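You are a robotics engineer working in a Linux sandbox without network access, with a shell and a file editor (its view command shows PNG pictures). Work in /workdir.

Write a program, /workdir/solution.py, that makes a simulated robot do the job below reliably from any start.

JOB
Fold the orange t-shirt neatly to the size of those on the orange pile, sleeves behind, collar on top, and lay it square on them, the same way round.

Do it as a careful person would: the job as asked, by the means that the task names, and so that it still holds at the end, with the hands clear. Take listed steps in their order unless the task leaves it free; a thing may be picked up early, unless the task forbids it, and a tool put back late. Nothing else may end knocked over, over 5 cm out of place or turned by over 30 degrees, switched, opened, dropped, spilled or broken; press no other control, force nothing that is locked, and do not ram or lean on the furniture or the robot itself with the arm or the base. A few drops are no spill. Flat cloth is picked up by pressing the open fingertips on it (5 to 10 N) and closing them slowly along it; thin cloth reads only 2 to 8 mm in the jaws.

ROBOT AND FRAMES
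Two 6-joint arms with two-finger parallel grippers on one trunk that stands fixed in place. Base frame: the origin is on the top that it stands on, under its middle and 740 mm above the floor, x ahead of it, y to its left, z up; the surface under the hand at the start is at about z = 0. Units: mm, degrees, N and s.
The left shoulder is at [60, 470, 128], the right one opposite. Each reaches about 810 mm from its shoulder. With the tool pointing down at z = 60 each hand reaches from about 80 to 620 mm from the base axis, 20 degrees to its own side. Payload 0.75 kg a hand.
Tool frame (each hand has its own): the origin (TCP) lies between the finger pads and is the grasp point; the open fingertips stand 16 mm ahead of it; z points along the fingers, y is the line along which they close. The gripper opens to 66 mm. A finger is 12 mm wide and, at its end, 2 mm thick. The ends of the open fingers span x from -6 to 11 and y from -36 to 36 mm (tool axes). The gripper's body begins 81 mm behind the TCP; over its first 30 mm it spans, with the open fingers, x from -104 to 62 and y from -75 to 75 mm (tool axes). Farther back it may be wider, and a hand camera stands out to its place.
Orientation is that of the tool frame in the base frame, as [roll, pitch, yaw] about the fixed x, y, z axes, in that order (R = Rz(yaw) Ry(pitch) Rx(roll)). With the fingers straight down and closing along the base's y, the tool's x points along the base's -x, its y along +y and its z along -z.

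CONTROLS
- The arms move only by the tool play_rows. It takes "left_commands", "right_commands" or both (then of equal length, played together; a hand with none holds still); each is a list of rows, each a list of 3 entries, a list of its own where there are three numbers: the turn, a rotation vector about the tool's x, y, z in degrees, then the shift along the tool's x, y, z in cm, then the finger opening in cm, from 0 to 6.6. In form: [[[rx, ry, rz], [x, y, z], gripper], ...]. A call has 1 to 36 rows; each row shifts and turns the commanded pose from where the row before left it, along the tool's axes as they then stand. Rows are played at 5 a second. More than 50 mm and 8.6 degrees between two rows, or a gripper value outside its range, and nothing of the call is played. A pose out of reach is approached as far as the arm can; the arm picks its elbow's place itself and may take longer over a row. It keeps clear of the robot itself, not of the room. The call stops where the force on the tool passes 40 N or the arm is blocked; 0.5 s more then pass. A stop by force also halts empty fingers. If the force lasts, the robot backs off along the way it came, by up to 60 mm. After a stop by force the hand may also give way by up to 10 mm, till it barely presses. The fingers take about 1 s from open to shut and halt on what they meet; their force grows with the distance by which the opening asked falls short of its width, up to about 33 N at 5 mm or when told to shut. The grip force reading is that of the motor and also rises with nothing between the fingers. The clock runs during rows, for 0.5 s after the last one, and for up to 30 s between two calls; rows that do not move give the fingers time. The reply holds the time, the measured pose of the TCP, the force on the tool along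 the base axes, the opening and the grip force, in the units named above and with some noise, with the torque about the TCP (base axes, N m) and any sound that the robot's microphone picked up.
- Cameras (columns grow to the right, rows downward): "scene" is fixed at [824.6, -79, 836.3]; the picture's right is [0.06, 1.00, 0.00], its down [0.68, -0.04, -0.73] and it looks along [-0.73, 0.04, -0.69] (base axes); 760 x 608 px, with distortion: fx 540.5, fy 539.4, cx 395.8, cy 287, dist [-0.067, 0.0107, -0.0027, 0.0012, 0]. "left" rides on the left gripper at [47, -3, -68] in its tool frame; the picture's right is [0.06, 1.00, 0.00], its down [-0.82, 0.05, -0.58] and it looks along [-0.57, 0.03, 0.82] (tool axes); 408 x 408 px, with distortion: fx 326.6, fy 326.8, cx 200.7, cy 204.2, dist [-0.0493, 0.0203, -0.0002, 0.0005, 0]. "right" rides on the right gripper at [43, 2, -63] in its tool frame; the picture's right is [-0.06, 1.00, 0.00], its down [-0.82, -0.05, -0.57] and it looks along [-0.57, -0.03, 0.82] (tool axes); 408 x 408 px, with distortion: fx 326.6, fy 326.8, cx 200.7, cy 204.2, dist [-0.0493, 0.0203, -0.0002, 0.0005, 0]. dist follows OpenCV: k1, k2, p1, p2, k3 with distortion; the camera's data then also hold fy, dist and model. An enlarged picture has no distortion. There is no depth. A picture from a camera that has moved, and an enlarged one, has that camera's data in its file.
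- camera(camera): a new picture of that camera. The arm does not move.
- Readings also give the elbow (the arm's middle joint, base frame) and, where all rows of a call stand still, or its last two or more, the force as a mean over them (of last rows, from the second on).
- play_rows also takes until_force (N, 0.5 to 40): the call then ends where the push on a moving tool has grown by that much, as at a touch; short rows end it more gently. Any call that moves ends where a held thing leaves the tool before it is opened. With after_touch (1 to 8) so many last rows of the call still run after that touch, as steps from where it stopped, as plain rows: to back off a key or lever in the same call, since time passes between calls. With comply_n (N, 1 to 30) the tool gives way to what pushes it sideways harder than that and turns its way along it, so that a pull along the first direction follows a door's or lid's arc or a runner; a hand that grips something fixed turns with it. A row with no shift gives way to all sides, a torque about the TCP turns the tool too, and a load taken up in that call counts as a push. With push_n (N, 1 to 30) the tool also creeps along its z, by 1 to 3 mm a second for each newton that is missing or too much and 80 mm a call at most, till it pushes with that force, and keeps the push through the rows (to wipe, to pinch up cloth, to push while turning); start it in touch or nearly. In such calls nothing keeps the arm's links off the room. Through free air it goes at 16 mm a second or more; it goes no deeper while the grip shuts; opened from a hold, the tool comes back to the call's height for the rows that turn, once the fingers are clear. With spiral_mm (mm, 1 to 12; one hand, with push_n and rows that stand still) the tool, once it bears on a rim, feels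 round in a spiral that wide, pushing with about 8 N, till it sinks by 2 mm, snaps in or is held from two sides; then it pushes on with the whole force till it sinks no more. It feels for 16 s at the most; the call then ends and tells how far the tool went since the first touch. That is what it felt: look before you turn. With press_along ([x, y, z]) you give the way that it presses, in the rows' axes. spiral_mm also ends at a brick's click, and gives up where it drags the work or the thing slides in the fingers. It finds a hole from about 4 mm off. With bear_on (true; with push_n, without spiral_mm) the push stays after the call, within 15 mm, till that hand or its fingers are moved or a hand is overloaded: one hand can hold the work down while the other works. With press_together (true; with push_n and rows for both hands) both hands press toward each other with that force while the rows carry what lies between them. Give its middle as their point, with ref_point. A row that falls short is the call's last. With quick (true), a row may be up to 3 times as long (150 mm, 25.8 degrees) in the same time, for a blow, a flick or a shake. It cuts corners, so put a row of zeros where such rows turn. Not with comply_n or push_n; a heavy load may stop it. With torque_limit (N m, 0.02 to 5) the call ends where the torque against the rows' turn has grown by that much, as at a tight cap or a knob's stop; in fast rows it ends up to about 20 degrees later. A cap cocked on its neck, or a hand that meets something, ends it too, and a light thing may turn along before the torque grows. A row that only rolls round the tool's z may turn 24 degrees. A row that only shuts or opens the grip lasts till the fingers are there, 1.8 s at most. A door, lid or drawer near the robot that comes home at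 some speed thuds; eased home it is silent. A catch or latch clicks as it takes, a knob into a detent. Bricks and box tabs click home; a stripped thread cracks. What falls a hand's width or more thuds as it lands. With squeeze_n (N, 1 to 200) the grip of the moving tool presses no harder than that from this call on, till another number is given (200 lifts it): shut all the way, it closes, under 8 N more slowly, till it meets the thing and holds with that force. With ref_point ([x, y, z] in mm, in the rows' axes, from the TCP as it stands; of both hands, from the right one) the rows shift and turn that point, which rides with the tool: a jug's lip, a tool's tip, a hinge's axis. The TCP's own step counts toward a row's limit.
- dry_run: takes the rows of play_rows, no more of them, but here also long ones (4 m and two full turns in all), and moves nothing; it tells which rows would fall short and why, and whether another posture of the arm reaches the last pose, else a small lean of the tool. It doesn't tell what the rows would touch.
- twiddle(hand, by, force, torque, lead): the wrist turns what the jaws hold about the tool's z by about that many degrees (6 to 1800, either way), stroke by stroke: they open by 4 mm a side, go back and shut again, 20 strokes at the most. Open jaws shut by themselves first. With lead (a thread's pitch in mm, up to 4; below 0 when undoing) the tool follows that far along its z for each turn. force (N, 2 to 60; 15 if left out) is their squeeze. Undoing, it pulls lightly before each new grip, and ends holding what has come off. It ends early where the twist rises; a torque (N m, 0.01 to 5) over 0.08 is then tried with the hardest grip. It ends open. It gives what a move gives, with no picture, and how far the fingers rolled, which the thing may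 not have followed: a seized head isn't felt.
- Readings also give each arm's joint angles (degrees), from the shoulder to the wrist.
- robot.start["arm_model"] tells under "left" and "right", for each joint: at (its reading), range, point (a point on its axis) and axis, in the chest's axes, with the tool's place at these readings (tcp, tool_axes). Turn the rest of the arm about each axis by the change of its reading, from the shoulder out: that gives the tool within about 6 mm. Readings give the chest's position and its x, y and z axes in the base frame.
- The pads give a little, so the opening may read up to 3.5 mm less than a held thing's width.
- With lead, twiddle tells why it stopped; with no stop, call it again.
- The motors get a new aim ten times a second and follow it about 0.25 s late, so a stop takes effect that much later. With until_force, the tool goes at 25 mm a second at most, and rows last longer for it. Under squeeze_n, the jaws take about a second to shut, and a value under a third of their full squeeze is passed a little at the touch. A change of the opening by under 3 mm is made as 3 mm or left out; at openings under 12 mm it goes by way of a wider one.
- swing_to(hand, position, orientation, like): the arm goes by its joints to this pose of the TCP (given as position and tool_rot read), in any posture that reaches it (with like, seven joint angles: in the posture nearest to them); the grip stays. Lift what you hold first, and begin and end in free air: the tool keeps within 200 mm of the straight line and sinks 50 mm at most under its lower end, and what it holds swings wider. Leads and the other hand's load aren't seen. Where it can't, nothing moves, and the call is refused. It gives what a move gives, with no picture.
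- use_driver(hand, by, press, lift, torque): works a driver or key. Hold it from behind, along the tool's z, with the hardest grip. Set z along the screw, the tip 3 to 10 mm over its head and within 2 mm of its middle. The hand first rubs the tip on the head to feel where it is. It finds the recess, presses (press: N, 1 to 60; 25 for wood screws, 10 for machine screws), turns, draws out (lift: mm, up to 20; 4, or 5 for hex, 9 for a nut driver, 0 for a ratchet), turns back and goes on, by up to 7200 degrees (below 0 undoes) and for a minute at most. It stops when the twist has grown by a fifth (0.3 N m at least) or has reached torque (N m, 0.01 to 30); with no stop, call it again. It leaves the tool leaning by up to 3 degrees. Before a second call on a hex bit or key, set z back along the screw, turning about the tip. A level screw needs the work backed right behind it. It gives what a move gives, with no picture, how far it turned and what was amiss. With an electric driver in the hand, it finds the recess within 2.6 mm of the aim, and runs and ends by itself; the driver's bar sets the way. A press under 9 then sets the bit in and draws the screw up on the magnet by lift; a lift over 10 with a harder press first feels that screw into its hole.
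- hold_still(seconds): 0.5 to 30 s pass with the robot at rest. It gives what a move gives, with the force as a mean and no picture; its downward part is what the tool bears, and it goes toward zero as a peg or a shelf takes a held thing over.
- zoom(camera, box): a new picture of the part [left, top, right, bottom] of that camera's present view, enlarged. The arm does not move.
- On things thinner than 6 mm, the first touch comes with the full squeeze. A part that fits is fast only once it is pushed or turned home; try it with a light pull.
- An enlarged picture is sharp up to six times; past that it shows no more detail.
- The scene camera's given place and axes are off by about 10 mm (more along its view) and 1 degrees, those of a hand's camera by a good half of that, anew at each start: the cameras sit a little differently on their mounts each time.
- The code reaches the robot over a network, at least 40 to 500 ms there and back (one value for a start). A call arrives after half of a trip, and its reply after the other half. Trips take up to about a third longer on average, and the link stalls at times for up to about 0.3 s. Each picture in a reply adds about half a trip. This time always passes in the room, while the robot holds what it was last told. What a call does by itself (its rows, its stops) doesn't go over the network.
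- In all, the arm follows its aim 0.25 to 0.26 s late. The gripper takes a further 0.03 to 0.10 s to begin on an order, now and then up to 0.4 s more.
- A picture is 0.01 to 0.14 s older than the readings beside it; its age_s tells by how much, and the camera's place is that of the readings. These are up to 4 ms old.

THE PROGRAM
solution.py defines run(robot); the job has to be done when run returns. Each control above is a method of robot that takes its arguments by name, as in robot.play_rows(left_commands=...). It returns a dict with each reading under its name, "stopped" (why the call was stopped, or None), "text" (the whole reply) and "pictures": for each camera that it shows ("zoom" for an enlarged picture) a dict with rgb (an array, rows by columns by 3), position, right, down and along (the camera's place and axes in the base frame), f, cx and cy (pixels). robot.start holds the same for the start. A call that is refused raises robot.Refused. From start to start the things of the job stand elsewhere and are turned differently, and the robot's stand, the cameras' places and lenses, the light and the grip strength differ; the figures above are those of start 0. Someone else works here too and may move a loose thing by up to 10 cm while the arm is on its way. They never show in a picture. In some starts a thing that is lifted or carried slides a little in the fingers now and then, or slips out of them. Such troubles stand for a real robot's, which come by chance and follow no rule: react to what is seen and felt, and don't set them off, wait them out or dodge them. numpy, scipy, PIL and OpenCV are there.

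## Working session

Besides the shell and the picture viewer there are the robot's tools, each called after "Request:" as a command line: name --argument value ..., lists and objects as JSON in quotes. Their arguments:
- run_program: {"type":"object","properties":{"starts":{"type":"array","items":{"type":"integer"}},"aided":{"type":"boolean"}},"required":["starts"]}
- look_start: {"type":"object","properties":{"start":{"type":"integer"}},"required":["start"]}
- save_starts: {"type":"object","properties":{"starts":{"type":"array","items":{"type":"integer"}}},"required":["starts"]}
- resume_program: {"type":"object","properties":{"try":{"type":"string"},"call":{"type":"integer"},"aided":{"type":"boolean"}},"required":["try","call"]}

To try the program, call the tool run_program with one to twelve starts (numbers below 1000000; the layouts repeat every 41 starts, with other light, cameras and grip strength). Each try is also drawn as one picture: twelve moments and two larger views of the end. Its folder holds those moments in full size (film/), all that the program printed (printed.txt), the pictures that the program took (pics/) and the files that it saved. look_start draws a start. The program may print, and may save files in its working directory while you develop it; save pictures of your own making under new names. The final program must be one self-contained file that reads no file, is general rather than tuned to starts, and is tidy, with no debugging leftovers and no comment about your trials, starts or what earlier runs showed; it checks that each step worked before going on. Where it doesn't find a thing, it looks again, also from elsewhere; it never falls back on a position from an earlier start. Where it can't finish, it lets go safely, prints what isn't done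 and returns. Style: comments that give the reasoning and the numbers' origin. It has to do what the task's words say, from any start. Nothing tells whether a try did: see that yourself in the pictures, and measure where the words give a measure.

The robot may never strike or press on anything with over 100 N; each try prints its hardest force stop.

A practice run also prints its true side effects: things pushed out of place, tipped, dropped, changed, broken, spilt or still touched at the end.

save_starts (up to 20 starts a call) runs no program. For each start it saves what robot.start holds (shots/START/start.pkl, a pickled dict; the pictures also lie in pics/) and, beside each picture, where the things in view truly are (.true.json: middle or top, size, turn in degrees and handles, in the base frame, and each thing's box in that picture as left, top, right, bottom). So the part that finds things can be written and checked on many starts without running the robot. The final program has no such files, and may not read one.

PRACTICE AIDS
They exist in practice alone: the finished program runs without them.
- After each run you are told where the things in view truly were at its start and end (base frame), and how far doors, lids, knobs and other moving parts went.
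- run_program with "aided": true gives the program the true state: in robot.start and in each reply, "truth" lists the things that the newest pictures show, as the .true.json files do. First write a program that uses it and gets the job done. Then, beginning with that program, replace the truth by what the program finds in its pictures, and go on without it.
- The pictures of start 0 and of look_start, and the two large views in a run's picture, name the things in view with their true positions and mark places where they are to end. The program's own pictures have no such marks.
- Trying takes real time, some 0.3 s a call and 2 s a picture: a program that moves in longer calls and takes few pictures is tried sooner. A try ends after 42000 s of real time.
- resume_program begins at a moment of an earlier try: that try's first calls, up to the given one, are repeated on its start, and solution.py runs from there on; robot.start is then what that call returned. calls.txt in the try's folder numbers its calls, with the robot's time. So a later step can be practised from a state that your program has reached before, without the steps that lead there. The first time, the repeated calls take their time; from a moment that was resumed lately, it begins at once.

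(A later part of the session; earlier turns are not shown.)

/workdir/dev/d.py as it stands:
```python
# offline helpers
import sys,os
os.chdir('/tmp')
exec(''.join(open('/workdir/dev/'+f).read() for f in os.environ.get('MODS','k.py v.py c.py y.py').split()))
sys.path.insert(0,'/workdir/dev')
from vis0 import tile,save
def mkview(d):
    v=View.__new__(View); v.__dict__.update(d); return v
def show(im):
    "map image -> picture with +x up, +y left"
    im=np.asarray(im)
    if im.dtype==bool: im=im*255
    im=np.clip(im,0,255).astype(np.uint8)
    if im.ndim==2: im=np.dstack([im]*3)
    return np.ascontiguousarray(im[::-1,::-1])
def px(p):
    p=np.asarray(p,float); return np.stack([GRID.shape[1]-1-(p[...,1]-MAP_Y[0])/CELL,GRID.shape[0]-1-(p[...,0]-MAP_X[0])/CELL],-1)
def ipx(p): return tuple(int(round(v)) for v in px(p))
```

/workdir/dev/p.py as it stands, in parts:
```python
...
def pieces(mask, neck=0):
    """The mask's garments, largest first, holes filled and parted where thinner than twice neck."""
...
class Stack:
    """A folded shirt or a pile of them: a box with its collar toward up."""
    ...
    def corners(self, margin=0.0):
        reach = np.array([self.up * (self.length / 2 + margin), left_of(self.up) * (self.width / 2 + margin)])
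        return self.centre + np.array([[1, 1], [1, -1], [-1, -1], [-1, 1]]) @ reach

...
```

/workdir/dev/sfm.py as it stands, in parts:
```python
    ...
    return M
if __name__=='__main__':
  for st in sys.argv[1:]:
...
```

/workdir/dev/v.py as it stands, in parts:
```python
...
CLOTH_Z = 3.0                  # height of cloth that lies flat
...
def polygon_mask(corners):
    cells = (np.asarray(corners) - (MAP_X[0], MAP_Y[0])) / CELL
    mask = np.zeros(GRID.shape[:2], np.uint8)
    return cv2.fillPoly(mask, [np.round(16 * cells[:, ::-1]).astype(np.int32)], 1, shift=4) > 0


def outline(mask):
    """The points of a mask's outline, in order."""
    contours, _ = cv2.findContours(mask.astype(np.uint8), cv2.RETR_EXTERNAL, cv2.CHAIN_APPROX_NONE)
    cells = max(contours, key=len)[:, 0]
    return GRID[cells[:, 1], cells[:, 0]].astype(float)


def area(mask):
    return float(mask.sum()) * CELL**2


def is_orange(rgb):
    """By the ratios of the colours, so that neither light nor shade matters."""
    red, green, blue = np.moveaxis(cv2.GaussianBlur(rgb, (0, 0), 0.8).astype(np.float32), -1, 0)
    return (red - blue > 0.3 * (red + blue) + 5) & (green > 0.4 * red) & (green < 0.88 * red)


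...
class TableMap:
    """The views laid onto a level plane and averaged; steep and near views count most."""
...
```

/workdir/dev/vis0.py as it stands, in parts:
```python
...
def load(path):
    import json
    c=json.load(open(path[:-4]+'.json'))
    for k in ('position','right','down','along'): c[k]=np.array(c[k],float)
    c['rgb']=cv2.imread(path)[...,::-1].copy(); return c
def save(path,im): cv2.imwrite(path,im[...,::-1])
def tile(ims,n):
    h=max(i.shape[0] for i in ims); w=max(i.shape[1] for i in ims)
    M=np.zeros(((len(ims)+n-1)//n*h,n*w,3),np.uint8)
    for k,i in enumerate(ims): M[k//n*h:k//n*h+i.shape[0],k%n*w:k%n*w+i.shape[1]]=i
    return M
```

```bash
cd /workdir; cat runs/009_start21/log.txt | cut -c1-260 | sed -n '30,200p'
```

```text
  play t=60.0 rows 29 sim 6.5 real 4 l tip [328.6 354.3 451. ] err [1.  4.7 0.8] F [4.4 0.5 6.3] w 66.0/0
  play t=60.8 rows 1 sim 0.8 real 1 l tip [328.5 353.7 451. ] err [0.9 4.2 0.8] F [4.1 0.3 5.3] w 66.0/0
  play t=63.6 rows 9 sim 2.8 real 2 l tip [464.4  95.  270.4] err [-0.3  2.2  0.2] F [-9.2  3.5 -3. ] w 66.0/0
  play t=64.4 rows 1 sim 0.8 real 0 l tip [464.3  94.8 270.8] err [-0.4  2.   0.6] F [-6.1  3.1 -1.6] w 66.0/0
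  play t=66.7 rows 8 sim 2.3 real 1 l tip [185.1   0.2 419.1] err [-0.  -3.8 -5.5] F [ 2.  -7.   6.6] w 66.0/0
  play t=67.5 rows 1 sim 0.8 real 1 l tip [185.5   0.2 418.6] err [ 0.4 -3.8 -6. ] F [ 1.5 -7.4  6. ] w 66.0/0
  play t=70.3 rows 10 sim 2.8 real 2 l tip [368.2 149.6 252.3] err [ 0.1  0.2 -3.3] F [ 5.7 -3.5  2.2] w 66.0/0
  play t=71.0 rows 1 sim 0.7 real 0 l tip [368.2 149.8 252.3] err [ 0.1  0.4 -3.4] F [ 4.9 -2.5  1.2] w 66.0/0
  play t=75.8 rows 20 sim 4.8 real 3 l tip [297.8 420.1 265.2] err [-1.9  0.4 -4.8] F [ 0.3 -0.8 -4.3] w 66.0/0
  play t=78.4 rows 10 sim 2.6 real 2 r tip [ 339.2 -240.4  336.7] err [-3.6 -2.1 -2.7] F [-4.9 -0.7 -3.5] w 66.0/0
  play t=79.2 rows 1 sim 0.8 real 1 r tip [ 339.5 -240.   337.1] err [-3.3 -1.7 -2.3] F [-4.5 -1.5 -3.8] w 66.0/0
  play t=81.1 rows 6 sim 1.9 real 1 r tip [298.1 -68.1 432.8] err [ 2.  -1.8 -0.9] F [-8.7 -5.5 -6.9] w 66.0/0
  play t=81.9 rows 1 sim 0.8 real 1 r tip [298.1 -68.2 433.2] err [ 2.  -1.8 -0.5] F [-8.5 -5.  -7.9] w 66.0/0
  play t=85.4 rows 13 sim 3.5 real 2 r tip [445.9 -47.  215.3] err [ 3.7 -2.8 -7.1] F [4.6 2.3 0.2] w 66.0/0
  play t=86.2 rows 1 sim 0.8 real 0 r tip [445.9 -47.4 216.2] err [ 3.6 -3.2 -6.2] F [7.9 4.7 0.4] w 66.0/0
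  play t=90.9 rows 19 sim 4.7 real 3 r tip [139.7 -31.4 321.2] err [ 1.3 -0.3 -3.5] F [-2.5 -7.1 -5.8] w 66.0/0
  play t=91.7 rows 1 sim 0.8 real 0 r tip [139.8 -32.2 322.2] err [ 1.4 -1.1 -2.5] F [-1.3 -5.9 -6.4] w 66.0/0
  play t=96.5 rows 20 sim 4.8 real 3 r tip [ 237.8 -156.1  339.5] err [-1.6 -1.6  6.6] F [-1.   0.7  1.6] w 66.0/0
  play t=97.2 rows 1 sim 0.7 real 1 r tip [ 238.1 -155.8  339.2] err [-1.3 -1.3  6.2] F [0.  0.8 2.1] w 66.0/0
  play t=98.6 rows 3 sim 1.4 real 1 r tip [291.3 -88.9 366. ] err [-4.4 -0.5  0.2] F [-1.7 -9.7 -7.2] w 66.0/0
  play t=99.3 rows 1 sim 0.7 real 0 r tip [291.4 -88.3 366.7] err [-4.3  0.1  0.9] F [-1.8 -7.8 -3.9] w 66.0/0
  play t=101.3 rows 6 sim 2.0 real 1 r tip [ 417.3 -208.6  304.6] err [ 1.   0.4 -2.1] F [4.8 5.5 3.4] w 66.0/0
  play t=102.1 rows 1 sim 0.8 real 0 r tip [ 416.5 -207.9  303.2] err [ 0.2  1.  -3.5] F [3.9 5.6 3.4] w 66.0/0
  play t=103.8 rows 5 sim 1.7 real 1 r tip [494.1 -15.4 260.3] err [-3.9 -0.1 -3.2] F [-8.3 -7.1 -5.1] w 66.0/0
  play t=104.6 rows 1 sim 0.8 real 1 r tip [494.3 -14.5 261.1] err [-3.7  0.8 -2.5] F [-7.9 -8.7 -6. ] w 66.0/0
  play t=106.9 rows 8 sim 2.3 real 1 r tip [354.5 -80.2 221.7] err [ 2.1  0.1 -2.4] F [1.9 5.5 0.4] w 66.0/0
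  play t=107.7 rows 1 sim 0.8 real 0 r tip [353.8 -80.9 220.6] err [ 1.4 -0.7 -3.5] F [3.6 5.3 1. ] w 66.0/0
  play t=113.7 rows 26 sim 6.0 real 3 r tip [ 299.2 -420.5  264.1] err [-0.6 -0.6 -5.9] F [-0.6 -0.3 -3. ] w 66.0/0
calibrated 4590 0.5027338799349355 {'left': array([-0. , -0. ,  0. , -0.2,  0.1,  0.2, -0.1,  0. , -0. ,  2.9,  1.8, -1.6]), 'right': array([ 0.3, -0.1,  0. , -0.8,  0.1, -1. ,  0.6, -0.2, -0.1, -6.3,  0. ,  5.6]), 'scene': array([-0. ,  0. ,  0. , -0. , -0. ,
pile {'centre': array([380. , 439.9]), 'up': array([-1.,  0.]), 'width': np.float64(179.13148422309354), 'length': np.float64(225.43064969054), 'top': 35.0} edge 590.0
  play t=123.0 rows 1 sim 9.3 real 4 r tip [ 298.4 -420.2  266.9] err [-1.4 -0.4 -3. ] F [ 0.1  0.8 -0.6] w 66.0/0
  play t=127.0 rows 17 sim 4.0 real 2 r tip [315.    4.6 389.3] err [-0.8 -3.4 -4.9] F [-4.7 -5.3 -4.9] w 66.0/0
  play t=127.8 rows 1 sim 0.8 real 0 r tip [315.6   5.3 390.4] err [-0.2 -2.8 -4. ] F [-3.1 -4.  -2.9] w 66.0/0
LOOK 1 1 area 29700.0 t 127.8 [{'name': 'orange t-shirt', 'centre': [334.0, 33.0, 28.0], 'corners': [[212.0, 65.0, 7.0], [344.0, -66.0, 38.0], [435.0, -31.0, 13.0], [334.0, 146.0, 11.0]], 'top_z': 73.0, 'own_corners': [[399.0, 24.0, 2.0], [359.0, 107.0, 2.0], 
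CARRY 6.08489762332447 {'right': (array([231.5,  51.5,   0. ]), np.float64(-178.43326617461892), array([ 375.1, -490.1,   12. ]))}
  play t=131.7 rows 14 sim 3.9 real 2 r tip [232.7  50.2  85.3] err [ 1.2 -1.2  0.3] F [ -4.1 -10.8  -1.4] w 44.0/0
  play t=132.7 rows 2 sim 1.0 real 5 r tip [234.   52.9  32.8] err [2.5 1.4 4.8] F [0.1 1.5 2.5] w 44.0/0
  play t=140.6 rows 10 sim 7.9 real 129 r tip [235.5  53.1   2.7] err [ 6.2  2.7 10.7] F [ 0.7  1.8 11.8] w 7.4/10
pinched [('right', array([235.5,  53.1,   2.7]), array([231.5,  51.5,  -0. ]), 7.4)]
  play t=145.1 rows 19 sim 4.5 real 73 r tip [226.8  57.7 550.9] err [-3.2  7.  -8.9] F [ 1.5 11.   9.4] w 6.5/7
  play t=151.2 rows 27 sim 6.1 real 82 r tip [ 374.7 -484.    14. ] err [-0.3  5.9  2. ] F [-0.2  0.9  1.1] w 6.2/7
  play t=153.6 rows 7 sim 2.4 real 26 r tip [ 370.8 -485.    81.8] err [ -3.9   4.9 -10.1] F [-0.2  0.5 -3.6] w 30.4/0
  play t=156.8 rows 13 sim 3.2 real 2 r tip [ 299.4 -422.4  264.2] err [-0.4 -2.6 -5.8] F [ 0.3 -1.1 -3. ] w 66.0/0
  play t=160.1 rows 13 sim 3.3 real 2 r tip [ 251.3 -293.9  444.5] err [ 1.4 -5.3 -2. ] F [-1.7 -1.  -6. ] w 66.0/0
  play t=160.9 rows 1 sim 0.8 real 0 r tip [ 250.1 -293.   445.9] err [ 0.3 -4.5 -0.7] F [-1.6  0.3 -0.6] w 66.0/0
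  play t=162.5 rows 3 sim 1.6 real 1 r tip [ 386.9 -250.   440.7] err [-0.4 -5.3 -2.2] F [-5.  -2.1 -5.7] w 66.0/0
  play t=163.3 rows 1 sim 0.8 real 1 r tip [ 387.3 -249.9  441.2] err [-0.  -5.2 -1.7] F [-5.1 -3.2 -6.7] w 66.0/0
LOOK 2 2 area 50620.0 t 163.3 [{'name': 'orange t-shirt', 'centre': [342.0, -308.0, 15.0], 'corners': [[230.0, -164.0, 9.0], [366.0, -514.0, 11.0], [388.0, -497.0, 2.0], [327.0, -98.0, 2.0]], 'top_z': 39.0, 'own_corners': [[318.0, -93.0, 2.0], [330.0, -143.0, 
length 423.985848820453
CARRY 8.220654987261904 {'right': (array([ 313.1, -115.1,    0. ]), np.float64(84.87394265045135), array([ 505. , -491.1,   12. ]))}
  play t=169.5 rows 26 sim 6.2 real 3 r tip [ 316.2 -113.4   88.9] err [3.  1.4 4. ] F [0.5 1.  1.2] w 44.0/0
  play t=170.5 rows 2 sim 1.0 real 1 r tip [ 315.6 -114.8   32.5] err [2.4 0.1 4.6] F [0.2 1.1 2.1] w 44.0/0
  play t=179.0 rows 10 sim 8.5 real 84 r tip [ 318.5 -111.4    2.2] err [ 7.5  3.5 10.3] F [ 1.5 -0.8 10.1] w 6.5/4
pinched [('right', array([ 318.5, -111.4,    2.2]), array([ 313.1, -115.1,    0. ]), 6.5)]
  play t=183.7 rows 20 sim 4.7 real 46 r tip [223.7  -7.2 557.2] err [-1.5 -0.9 -2.6] F [0.6 0.2 1.3] w 3.4/33
  play t=189.6 rows 26 sim 5.9 real 51 r tip [ 501.7 -483.4    9. ] err [-3.   7.4 -2.9] F [-7.   1.9  2.4] w 3.4/33
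  play t=196.6 rows 7 sim 7.0 real 70 r tip [ 501.3 -484.8   76.4] err [ -3.2   6.  -15.5] F [-0.5  0.1 -3.3] w 30.4/0
  play t=200.2 rows 15 sim 3.6 real 4 r tip [ 302.  -422.8  267.1] err [ 2.  -3.  -2.8] F [ 4.6 -0.1  2.6] w 66.0/0
  play t=202.9 rows 10 sim 2.7 real 1 r tip [ 302.3 -289.3  387.8] err [-0.1 -6.  -2.1] F [-3.9 -1.6 -4.8] w 66.0/0
  play t=203.7 rows 1 sim 0.8 real 0 r tip [ 302.1 -289.   388.1] err [-0.3 -5.7 -1.8] F [-4.6 -2.2 -5.7] w 66.0/0
  play t=205.4 rows 4 sim 1.7 real 1 r tip [ 466.1 -212.4  323.7] err [ 1.6 -2.6  1.4] F [-8.6 -4.  -6.5] w 66.0/0
  play t=206.2 rows 1 sim 0.8 real 0 r tip [ 467.6 -212.1  323.8] err [ 3.  -2.3  1.5] F [-9.9 -3.9 -7.8] w 66.0/0
LOOK 3 2 area 53280.0 t 206.2 [{'name': 'orange t-shirt', 'centre': [397.0, -304.0, 16.0], 'corners': [[265.0, -170.0, 8.0], [429.0, -500.0, 14.0], [529.0, -489.0, 6.0], [350.0, -144.0, 13.0]], 'top_z': 49.0, 'own_corners': [[491.0, -462.0, 32.0], [310.0, -362
length 429.96278908761394
CARRY 8.089890167878927 {'right': (array([ 293.7, -168.5,    0. ]), np.float64(149.40747073098117), array([ 505. , -491.1,   12. ]))}
  play t=209.0 rows 9 sim 2.8 real 2 r tip [ 295.6 -169.7   81. ] err [ 2.1 -1.2 -4. ] F [ 5.1  5.8 -0.5] w 44.0/0
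  play t=210.0 rows 2 sim 1.0 real 3 r tip [ 297.6 -168.4   32. ] err [ 3.8 -0.1  4. ] F [0.9 0.3 2.5] w 44.0/0
  play t=218.3 rows 10 sim 8.3 real 102 r tip [ 298.4 -164.9    4.5] err [ 8.3  3.3 12.5] F [-0.6 -3.7 17.6] w 7.4/9
pinched [('right', array([ 298.4, -164.9,    4.5]), array([ 293.7, -168.5,   -0. ]), 7.4)]
  play t=222.4 rows 18 sim 4.1 real 43 r tip [225.4  -7.1 554.2] err [ 0.4 -0.8 -5.5] F [1.2 3.8 3.9] w 6.5/6
  play t=228.4 rows 26 sim 6.0 real 51 r tip [ 503.2 -486.1   14. ] err [-1.6  4.6  2.2] F [-6.5 -0.4  6.8] w 6.8/6
  play t=236.7 rows 7 sim 8.3 real 80 r tip [ 501.8 -488.7   76.2] err [ -2.8   2.2 -15.8] F [-1.  -0.6 -3.5] w 30.4/0
  play t=239.2 rows 9 sim 2.5 real 3 r tip [ 302.6 -422.   266.3] err [ 2.6 -2.2 -3.6] F [4.4 0.3 3.5] w 66.0/0
  play t=241.9 rows 10 sim 2.7 real 1 r tip [ 302.1 -289.1  387. ] err [-0.4 -5.8 -2.9] F [-5.8 -1.6 -5.8] w 66.0/0
  play t=242.7 rows 1 sim 0.8 real 0 r tip [ 301.5 -288.6  387.9] err [-1.  -5.3 -2. ] F [-5.8 -1.3 -5.4] w 66.0/0
  play t=244.3 rows 4 sim 1.6 real 1 r tip [ 461.7 -215.6  319.9] err [-2.7 -5.8 -2.4] F [-9.3 -4.1 -7. ] w 66.0/0
  play t=245.1 rows 1 sim 0.8 real 0 r tip [ 464.2 -215.4  320.5] err [-0.4 -5.6 -1.8] F [-9.1 -4.  -6.8] w 66.0/0
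LOOK 4 2 area 54740.0 t 245.1 [{'name': 'orange t-shirt', 'centre': [429.0, -381.0, 14.0], 'corners': [[246.0, -194.0, 5.0], [478.0, -532.0, 12.0], [551.0, -475.0, 7.0], [373.0, -175.0, 13.0]], 'top_z': 50.0, 'own_corners': [[246.0, -194.0, 5.0], [463.0, -306.
length 445.4076784250581
CARRY 28.582868407789505 {'left': (array([ 271. , -203.6,    0. ]), np.float64(127.41357783673588), array([540., 270.,  12.])), 'right': (array([ 516.2, -524.1,    0. ]), np.float64(127.41357783673588), array([ 540., -210.,   12.]))}
  play t=249.8 rows 19 sim 4.7 real 2 l tip [ 265.6 -201.3   78.5] err [-5.4  1.9 -6.4] F [-3.4 15.8 -1.1] w 44.0/0
  play t=256.4 rows 30 sim 6.6 real 3 r tip [ 516.2 -518.7   74.4] err [  0.3   5.1 -10.3] F [ 7.5  0.9 -1.3] w 44.0/0
  play t=257.4 rows 2 sim 1.0 real 2 l tip [ 269.  -201.9   23.5] err [-2.1  1.4 -4.4] F [-3.1 15.6 -0.1] w 44.0/0 r tip [ 516.4 -518.9   28.4] err [0.2 4.9 0.5] F [0.1 0.7 2.7] w 44.0/0
  play t=270.5 rows 10 sim 13.1 real 171 l tip [ 282.  -208.5    6.4] err [ 8.6 -3.  14.2] F [-0.8  4.3  7.1] w 3.4/29 r tip [ 523.7 -529.6    4.3] err [ 7.3 -0.5 12.2] F [-2.3 -0.9 18.2] w 6.2/5
pinched [('left', array([ 282. , -208.5,    6.4]), array([ 271. , -203.6,   -0. ]), 3.4), ('right', array([ 523.7, -529.6,    4.3]), array([ 516.2, -524.1,   -0. ]), 6.2)]
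  play t=274.7 rows 18 sim 4.2 real 43 l tip [210.1 264.7 349.4] err [ 0.  -5.1 -0.5] F [ 1.2 -7.4  5. ] w 3.4/29 r tip [ 207.7 -212.8  345. ] err [-2.4 -3.  -4.9] F [-3.2 -1.9 -6.1] w 3.4/33
  play t=278.1 rows 13 sim 3.4 real 27 l tip [532.6 262.5  11.6] err [-7.2 -7.3 -0.4] F [-8.7  2.7  0.4] w 3.4/29 r tip [ 533.1 -203.4   11.1] err [-6.8  6.4 -0.9] F [-10.   -2.9   0.4] w 3.4/33
  play t=286.1 rows 7 sim 8.0 real 49 l tip [535.1 267.4  77.7] err [ -4.4  -2.7 -14.4] F [-0.7  0.4 -4.3] w 30.4/0 r tip [ 536.6 -210.5   75.8] err [ -2.9  -0.4 -16.3] F [ 0.3 -0.2 -3.5] w 30.4/0
  play t=288.9 rows 11 sim 2.8 real 2 l tip [303.7 420.1 270.3] err [3.6 0.3 0.3] F [ 3.3 -1.1  2.9] w 66.0/0
  play t=291.7 rows 11 sim 2.8 real 1 r tip [ 302.7 -419.4  266.9] err [ 2.7  0.4 -3. ] F [4.2 0.4 2.5] w 66.0/0
  play t=294.7 rows 12 sim 3.0 real 2 l tip [203.2 137.4 503.4] err [-2.7  4.1 -0.8] F [-1.8  3.8 -8.9] w 66.0/0
  play t=295.5 rows 1 sim 0.8 real 0 l tip [203.4 137.1 503.8] err [-2.5  3.8 -0.4] F [-0.5  2.9 -3.9] w 66.0/0
  play t=297.9 rows 8 sim 2.4 real 1 l tip [472.1  58.3 315. ] err [2.9 3.1 3.5] F [ 1.5 -1.   4.2] w 66.0/0
  play t=298.7 rows 1 sim 0.8 real 0 l tip [472.   57.5 315.2] err [2.8 2.4 3.7] F [ 1.2 -1.2  3.5] w 66.0/0
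  play t=300.6 rows 5 sim 1.9 real 1 l tip [545.9 257.3 277.9] err [ 2.9  1.2 -6.9] F [ 7.9 -2.2  2.6] w 66.0/0
  play t=301.4 rows 1 sim 0.8 real 0 l tip [545.5 257.5 277.8] err [ 2.5  1.3 -7. ] F [ 6.9 -1.3  1.9] w 66.0/0
LOOK 5 3 area 92580.0 t 301.4 [{'name': 'orange t-shirt', 'centre': [475.0, -7.0, 8.0], 'corners': [[332.0, 161.0, 9.0], [361.0, -196.0, 5.0], [566.0, -198.0, 25.0], [556.0, 250.0, 2.0]], 'top_z': 30.0, 'own_corners': [[530.0, 265.0, 23.0], [371.0, 141.0, 2.0]
sleeves [array([347.9, 133.7]), array([ 553.2, -198. ])] 390.0638316587661
CARRY 4.178374188644527 {'left': (array([347.9, 133.7,   0. ]), np.float64(121.75393144014252), array([520., 210.,  12.])), 'right': (array([ 553.2, -198. ,    0. ]), np.float64(121.75393144014252), array([ 520., -210.,   12.]))}
  play t=307.2 rows 24 sim 5.8 real 3 l tip [351.  133.   91.2] err [ 3.  -0.6  6.3] F [ 1.1 -1.8  2.4] w 44.0/0
  play t=310.8 rows 15 sim 3.6 real 2 r tip [ 551.6 -200.2   83. ] err [-1.3 -2.2 -1.9] F [-12.4  -6.5  -2.4] w 44.0/0
  play t=311.8 rows 2 sim 1.0 real 1 l tip [351.2 132.5  33.9] err [ 3.2 -1.2  5.9] F [ 2.  -1.2  3.3] w 44.0/0 r tip [ 554.8 -198.4   30.2] err [ 1.7 -0.6  2.3] F [2.  0.5 2.4] w 44.0/0
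  play t=324.7 rows 10 sim 12.9 real 100 l tip [355.2 133.6   3.2] err [10.2 -1.  11.3] F [ 3.6 -0.2 10.7] w 7.1/4 r tip [ 554.7 -197.3    0.8] err [3.  0.  8.9] F [ 3.4  0.5 10.7] w 3.4/33
pinched [('left', array([355.2, 133.6,   3.2]), array([347.9, 133.7,   0. ]), 7.1), ('right', array([ 554.7, -197.3,    0.8]), array([ 553.2, -198. ,   -0. ]), 3.4)]
  play t=328.7 rows 17 sim 4.0 real 30 l tip [110.6 207.5 423.9] err [ 0.5 -2.8 -6.1] F [ 0.5 -0.7 -6.2] w 3.4/33 r tip [ 108.3 -213.7  423.9] err [-1.8 -3.6 -6.1] F [-0.2  1.2 -4.8] w 3.4/33
  play t=332.4 rows 15 sim 3.7 real 28 l tip [515.8 207.   12.6] err [-4.1 -3.   0.6] F [-8.5  4.5  0.4] w 3.4/33 r tip [ 514.3 -208.    12.1] err [-5.6  1.9  0.1] F [-8.9 -2.8 -0.5] w 3.4/33
  play t=339.4 rows 7 sim 7.0 real 47 l tip [516.9 207.7  77.8] err [ -2.6  -2.5 -14.3] F [-1.   0.5 -3.2] w 30.4/0 r tip [ 515.8 -210.2   75.1] err [ -3.8  -0.1 -16.9] F [-0.1 -0.1 -4.6] w 30.4/0
  play t=342.2 rows 11 sim 2.8 real 2 l tip [302.3 418.1 270.7] err [ 2.2 -1.8  0.7] F [ 3.4 -0.5  4.2] w 66.0/0
  play t=345.0 rows 11 sim 2.8 real 2 r tip [ 301.  -421.   267.9] err [ 1.  -1.1 -2. ] F [3.6 1.9 2.5] w 66.0/0
  play t=348.0 rows 12 sim 3.0 real 2 l tip [206.1 136.8 503. ] err [ 0.2  3.5 -1.2] F [ -1.8   4.5 -10.1] w 66.0/0
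  play t=348.8 rows 1 sim 0.8 real 1 l tip [206.  136.4 503.5] err [ 0.1  3.1 -0.7] F [ -2.4   5.5 -10.4] w 66.0/0
  play t=351.7 rows 10 sim 2.9 real 2 r tip [ 284.8 -203.7  473.1] err [ 1.4 -6.5 -1.1] F [-5.2 -3.  -9. ] w 66.0/0
  play t=352.5 rows 1 sim 0.8 real 0 r tip [ 284.2 -203.6  473.8] err [ 0.8 -6.4 -0.5] F [-7.1 -3.1 -8. ] w 66.0/0
  play t=355.1 rows 9 sim 2.6 real 1 l tip [161.5 226.3 428.7] err [ 0.6 -0.8  1.1] F [ 2.3 -3.9  6. ] w 66.0/0
  play t=355.9 rows 1 sim 0.8 real 0 l tip [160.8 226.7 428.6] err [-0.1 -0.5  1. ] F [ 2.6 -2.6  5.7] w 66.0/0
  play t=358.6 rows 9 sim 2.7 real 1 l tip [496.4 134.4 315.8] err [-2.5  1.3 -2.7] F [-9.9  4.2 -7.1] w 66.0/0
  play t=359.4 rows 1 sim 0.8 real 1 l tip [496.5 133.9 316.6] err [-2.4  0.8 -2. ] F [-10.    5.   -5.2] w 66.0/0
  play t=361.2 rows 5 sim 1.8 real 1 r tip [ 247.3 -205.8  445.9] err [ 3.7 -5.2 -0.7] F [5.7 2.5 6.2] w 66.0/0
  play t=362.0 rows 1 sim 0.8 real 1 r tip [ 247.3 -205.8  445.1] err [ 3.7 -5.1 -1.4] F [5.9 1.4 4.7] w 66.0/0
LOOK 6 5 area 70668.0 t 362.0 [{'name': 'orange t-shirt', 'centre': [472.0, 4.0, 11.0], 'corners': [[307.0, 170.0, 2.0], [418.0, -133.0, 9.0], [543.0, -196.0, 31.0], [531.0, 235.0, 15.0]], 'top_z': 41.0, 'own_corners': [[307.0, 170.0, 2.0], [510.0, 196.0, 9.0]
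```

```bash
cd /workdir/dev; cat > looks.py <<'EOF'
exec(open('/workdir/dev/d.py').read())
import glob
def load_look(f,z=CLOTH_Z):
    D=pickle.load(open(f,'rb')); p=Stack(**{k:D['pile'][k] for k in ('centre','up','width','length','top')})
    return D,p,TableMap([mkview(d) for d in D['views']],z,pile=p)
def crop_look(f,half=150,scale=1.0):
    D,p,T=load_look(f); im=show(T.colour)
    m=pieces(T.orange&~polygon_mask(p.corners(14)))[0]
    for t in D['truth'] or []:
        if 'own_corners' in t:
            for k,c in enumerate(t['own_corners']): cv2.circle(im,ipx(c[:2]),3,(255,0,0) if k<2 else (0,0,255),-1)
            cv2.circle(im,ipx(t['neck'][:2]),3,(0,160,0),-1)
    for g in D.get('marks',[]): cv2.drawMarker(im,ipx(g),(0,0,0),cv2.MARKER_CROSS,8)
    o=outline(m); c=ipx((o.min(0)+o.max(0))/2)
    im=np.pad(im,((300,300),(300,300),(0,0)))[c[1]+300-half:c[1]+300+half,c[0]+300-half:c[0]+300+half].copy()
    im=cv2.resize(im,None,fx=scale,fy=scale,interpolation=cv2.INTER_AREA if scale<1 else cv2.INTER_CUBIC)
    cv2.putText(im,f.split('_start')[1].replace('/look',':')[:-4]+' %.0f'%(area(m)/1000),(3,14),0,.5,(255,0,0),1)
    return im
if __name__=='__main__':
    run=sys.argv[1]; first=int(sys.argv[2]); n=int(sys.argv[3]); scale=float(sys.argv[4]); ims=[]
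    ds=[f'/workdir/runs/{run}_start{s}' for s in sys.argv[5:]] or sorted(glob.glob(f'/workdir/runs/{run}_*'))
    for d in ds:
        fs=sorted(glob.glob(d+'/look*.pkl'))[first-1:first-1+n]
        ims+=[crop_look(f,160,scale) for f in fs]
        if n<8 and len(ds)>6: ims+=[np.zeros((10,10,3),np.uint8)]*(n-len(fs))
        else: ims+=[np.zeros((10,10,3),np.uint8)]*(-len(fs)%min(n,7))
    cols=n*max(1,int(1600/(320*scale*n))) if n<8 else 7
    save('/tmp/a.png',tile(ims,cols))
EOF
sed -i 's/k.py v.py c.py y.py/k.py v.py c.py y.py p.py a.py/' d.py; python looks.py 009 2 5 0.9 21 2 18 17 11 1
```

```text
(no output)
```

View /tmp/a.png

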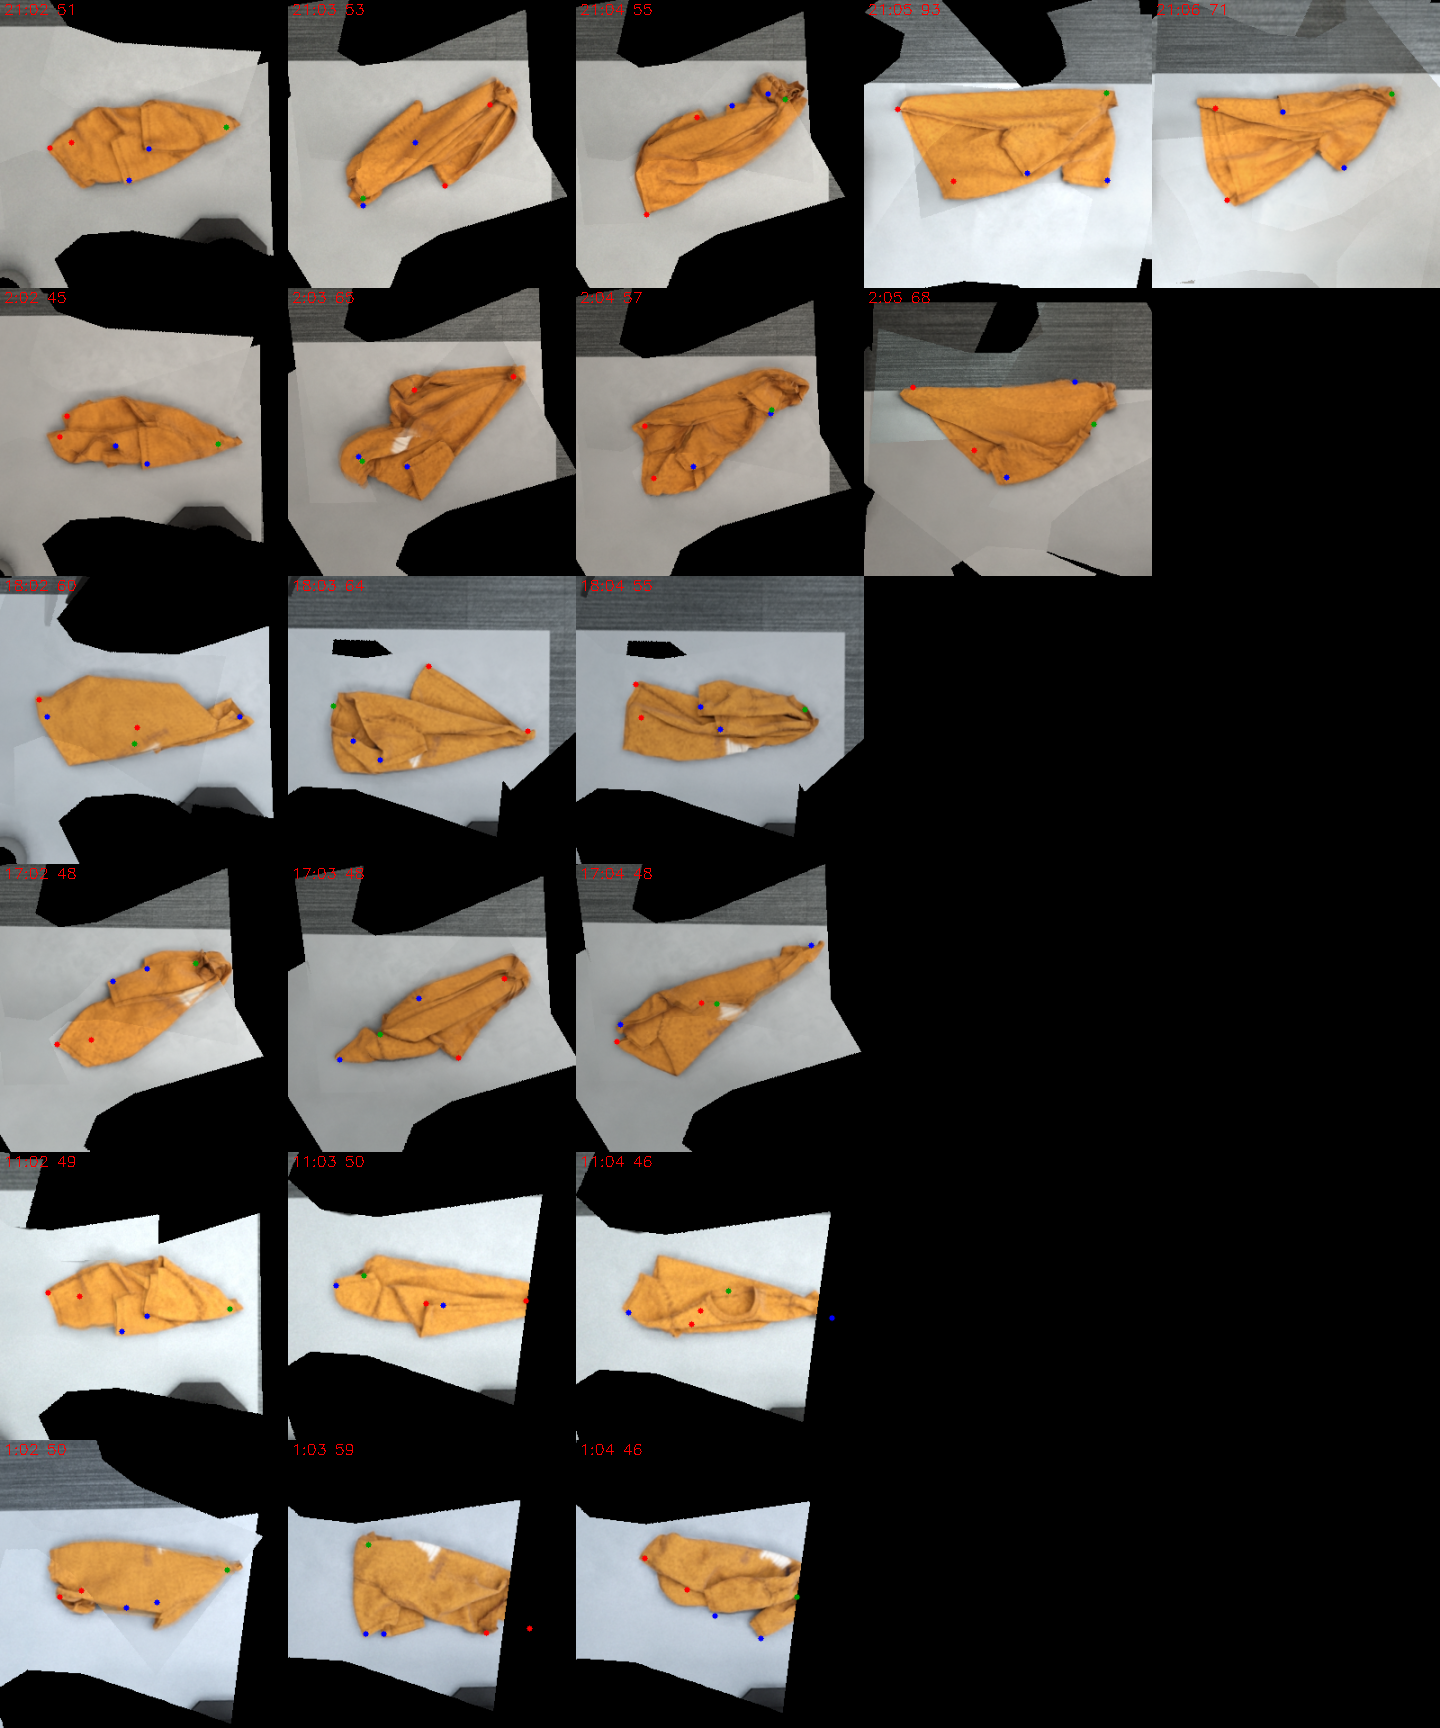

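```bash
cd /workdir/dev
python - <<'EOF'
exec(open('/workdir/dev/d.py').read())
ims=[]
for st,k,j in [(21,5,0),(21,6,0),(18,3,0),(2,3,0)]:
    D=pickle.load(open(f'/workdir/runs/009_start{st}/look{k:02d}.pkl','rb'))
    vs=D['views']; 
    best=max(vs,key=lambda v:is_orange(v['rgb']).sum())
    ims.append(cv2.resize(best['rgb'],None,fx=2,fy=2,interpolation=cv2.INTER_CUBIC))
save('/tmp/a.png',tile(ims,2))
EOF
ls ../runs/007_start18/pics/*zoom.png | head -3
```

```text
../runs/007_start18/pics/006_zoom.png
../runs/007_start18/pics/011_zoom.png
../runs/007_start18/pics/016_zoom.png
```

View /tmp/a.png

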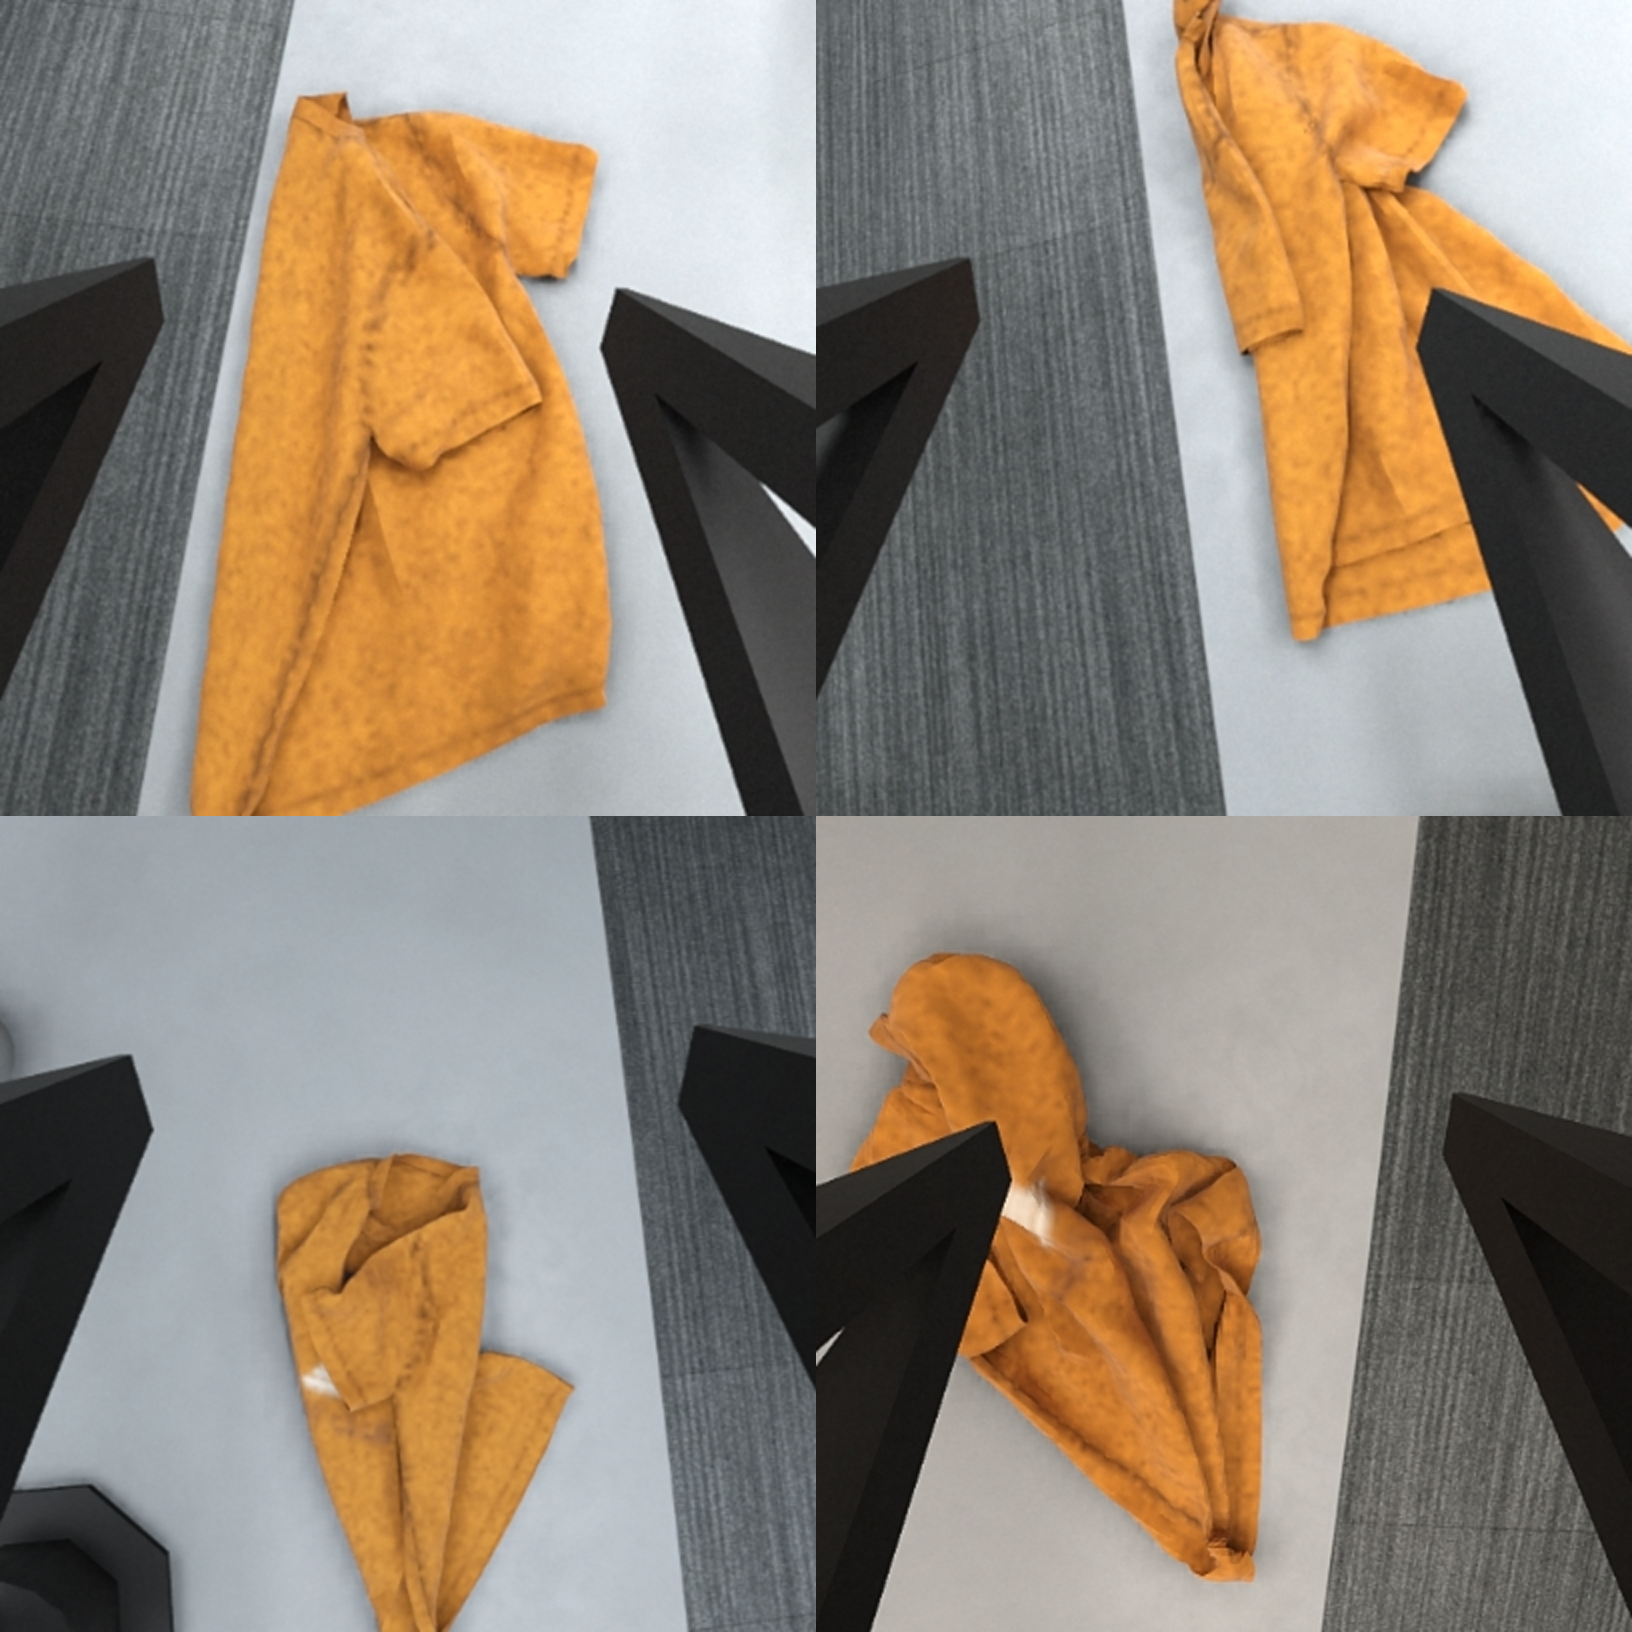

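View /workdir/runs/009_start21/film.png

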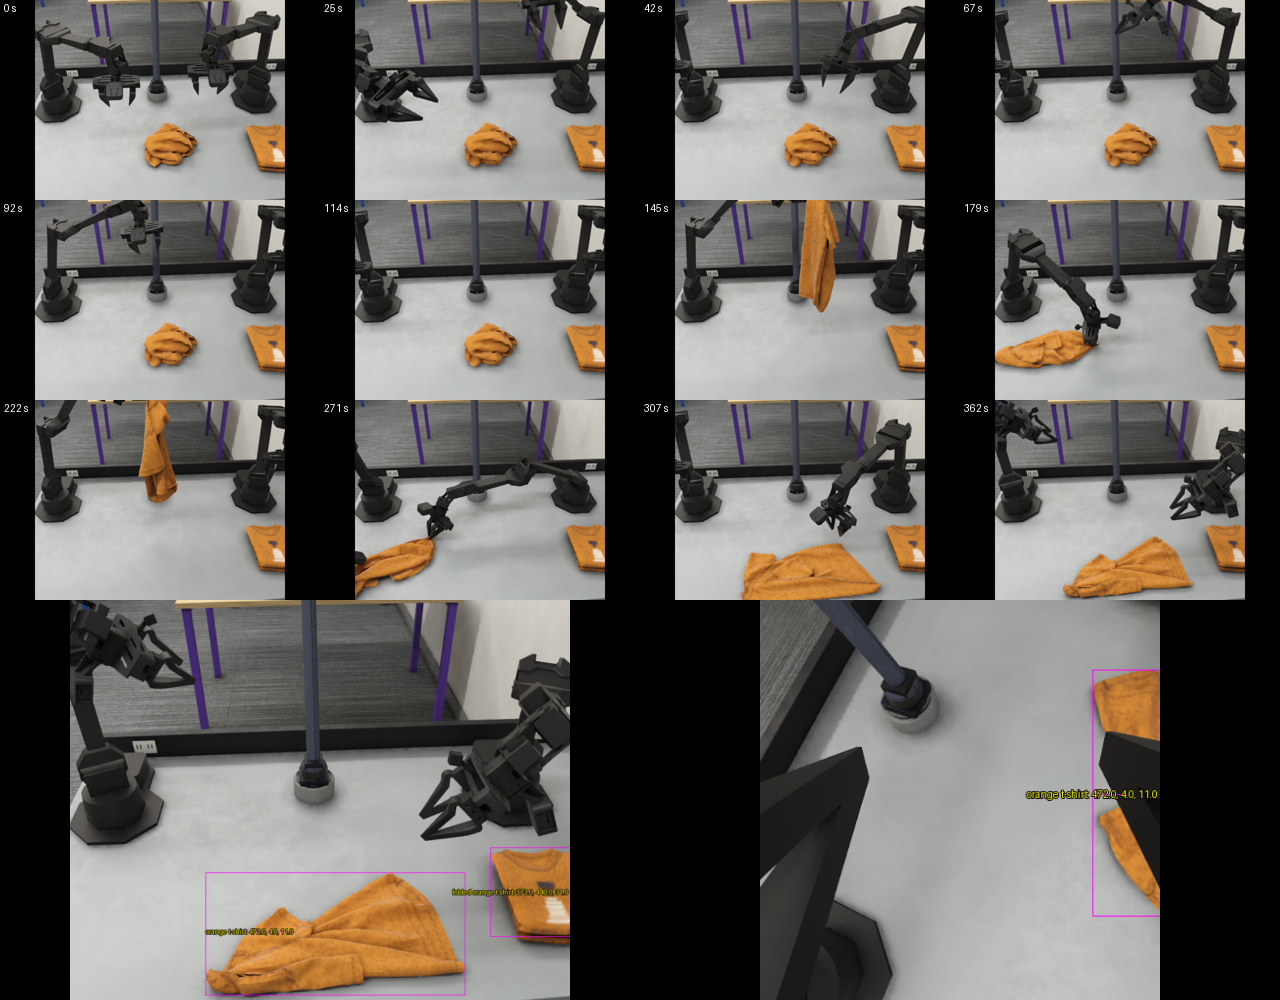

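```bash
cd /workdir/dev; ls ../runs/009_start21/pics | grep scene; python - <<'EOF'
exec(open('/workdir/dev/d.py').read())
import glob
ims=[]
for st in (21,2,18,17,11,1,19,30):
    fs=sorted(glob.glob(f'/workdir/runs/009_start{st}/pics/*scene.png'))[2:]
    row=[]
    for f in fs[:5]:
        im=cv2.imread(f)[...,::-1].copy(); m=is_orange(im)
        n,lab,stt,c=cv2.connectedComponentsWithStats(m.astype(np.uint8))
        k=[k for k in range(1,n) if stt[k,4]>1500]; k=min(k,key=lambda k:stt[k,1]) if k else 0
        x=int(np.clip(c[k][0]-170,0,760-340)); im=im[:440,x:x+340]
        im=cv2.resize(im,None,fx=.55,fy=.55,interpolation=cv2.INTER_AREA); cv2.putText(im,f'{st}',(3,im.shape[0]-4),0,.5,(255,0,0),1); row.append(im)
    ims+=row[:4]+[np.zeros((5,5,3),np.uint8)]*(4-len(row[:4]))
save('/tmp/a.png',tile(ims,8))
EOF
```

```text
000_scene.json
000_scene.png
003_scene.json
003_scene.png
113_scene.json
113_scene.png
130_scene.json
130_scene.png
147_scene.json
147_scene.png
165_scene.json
165_scene.png
187_scene.json
187_scene.png
```

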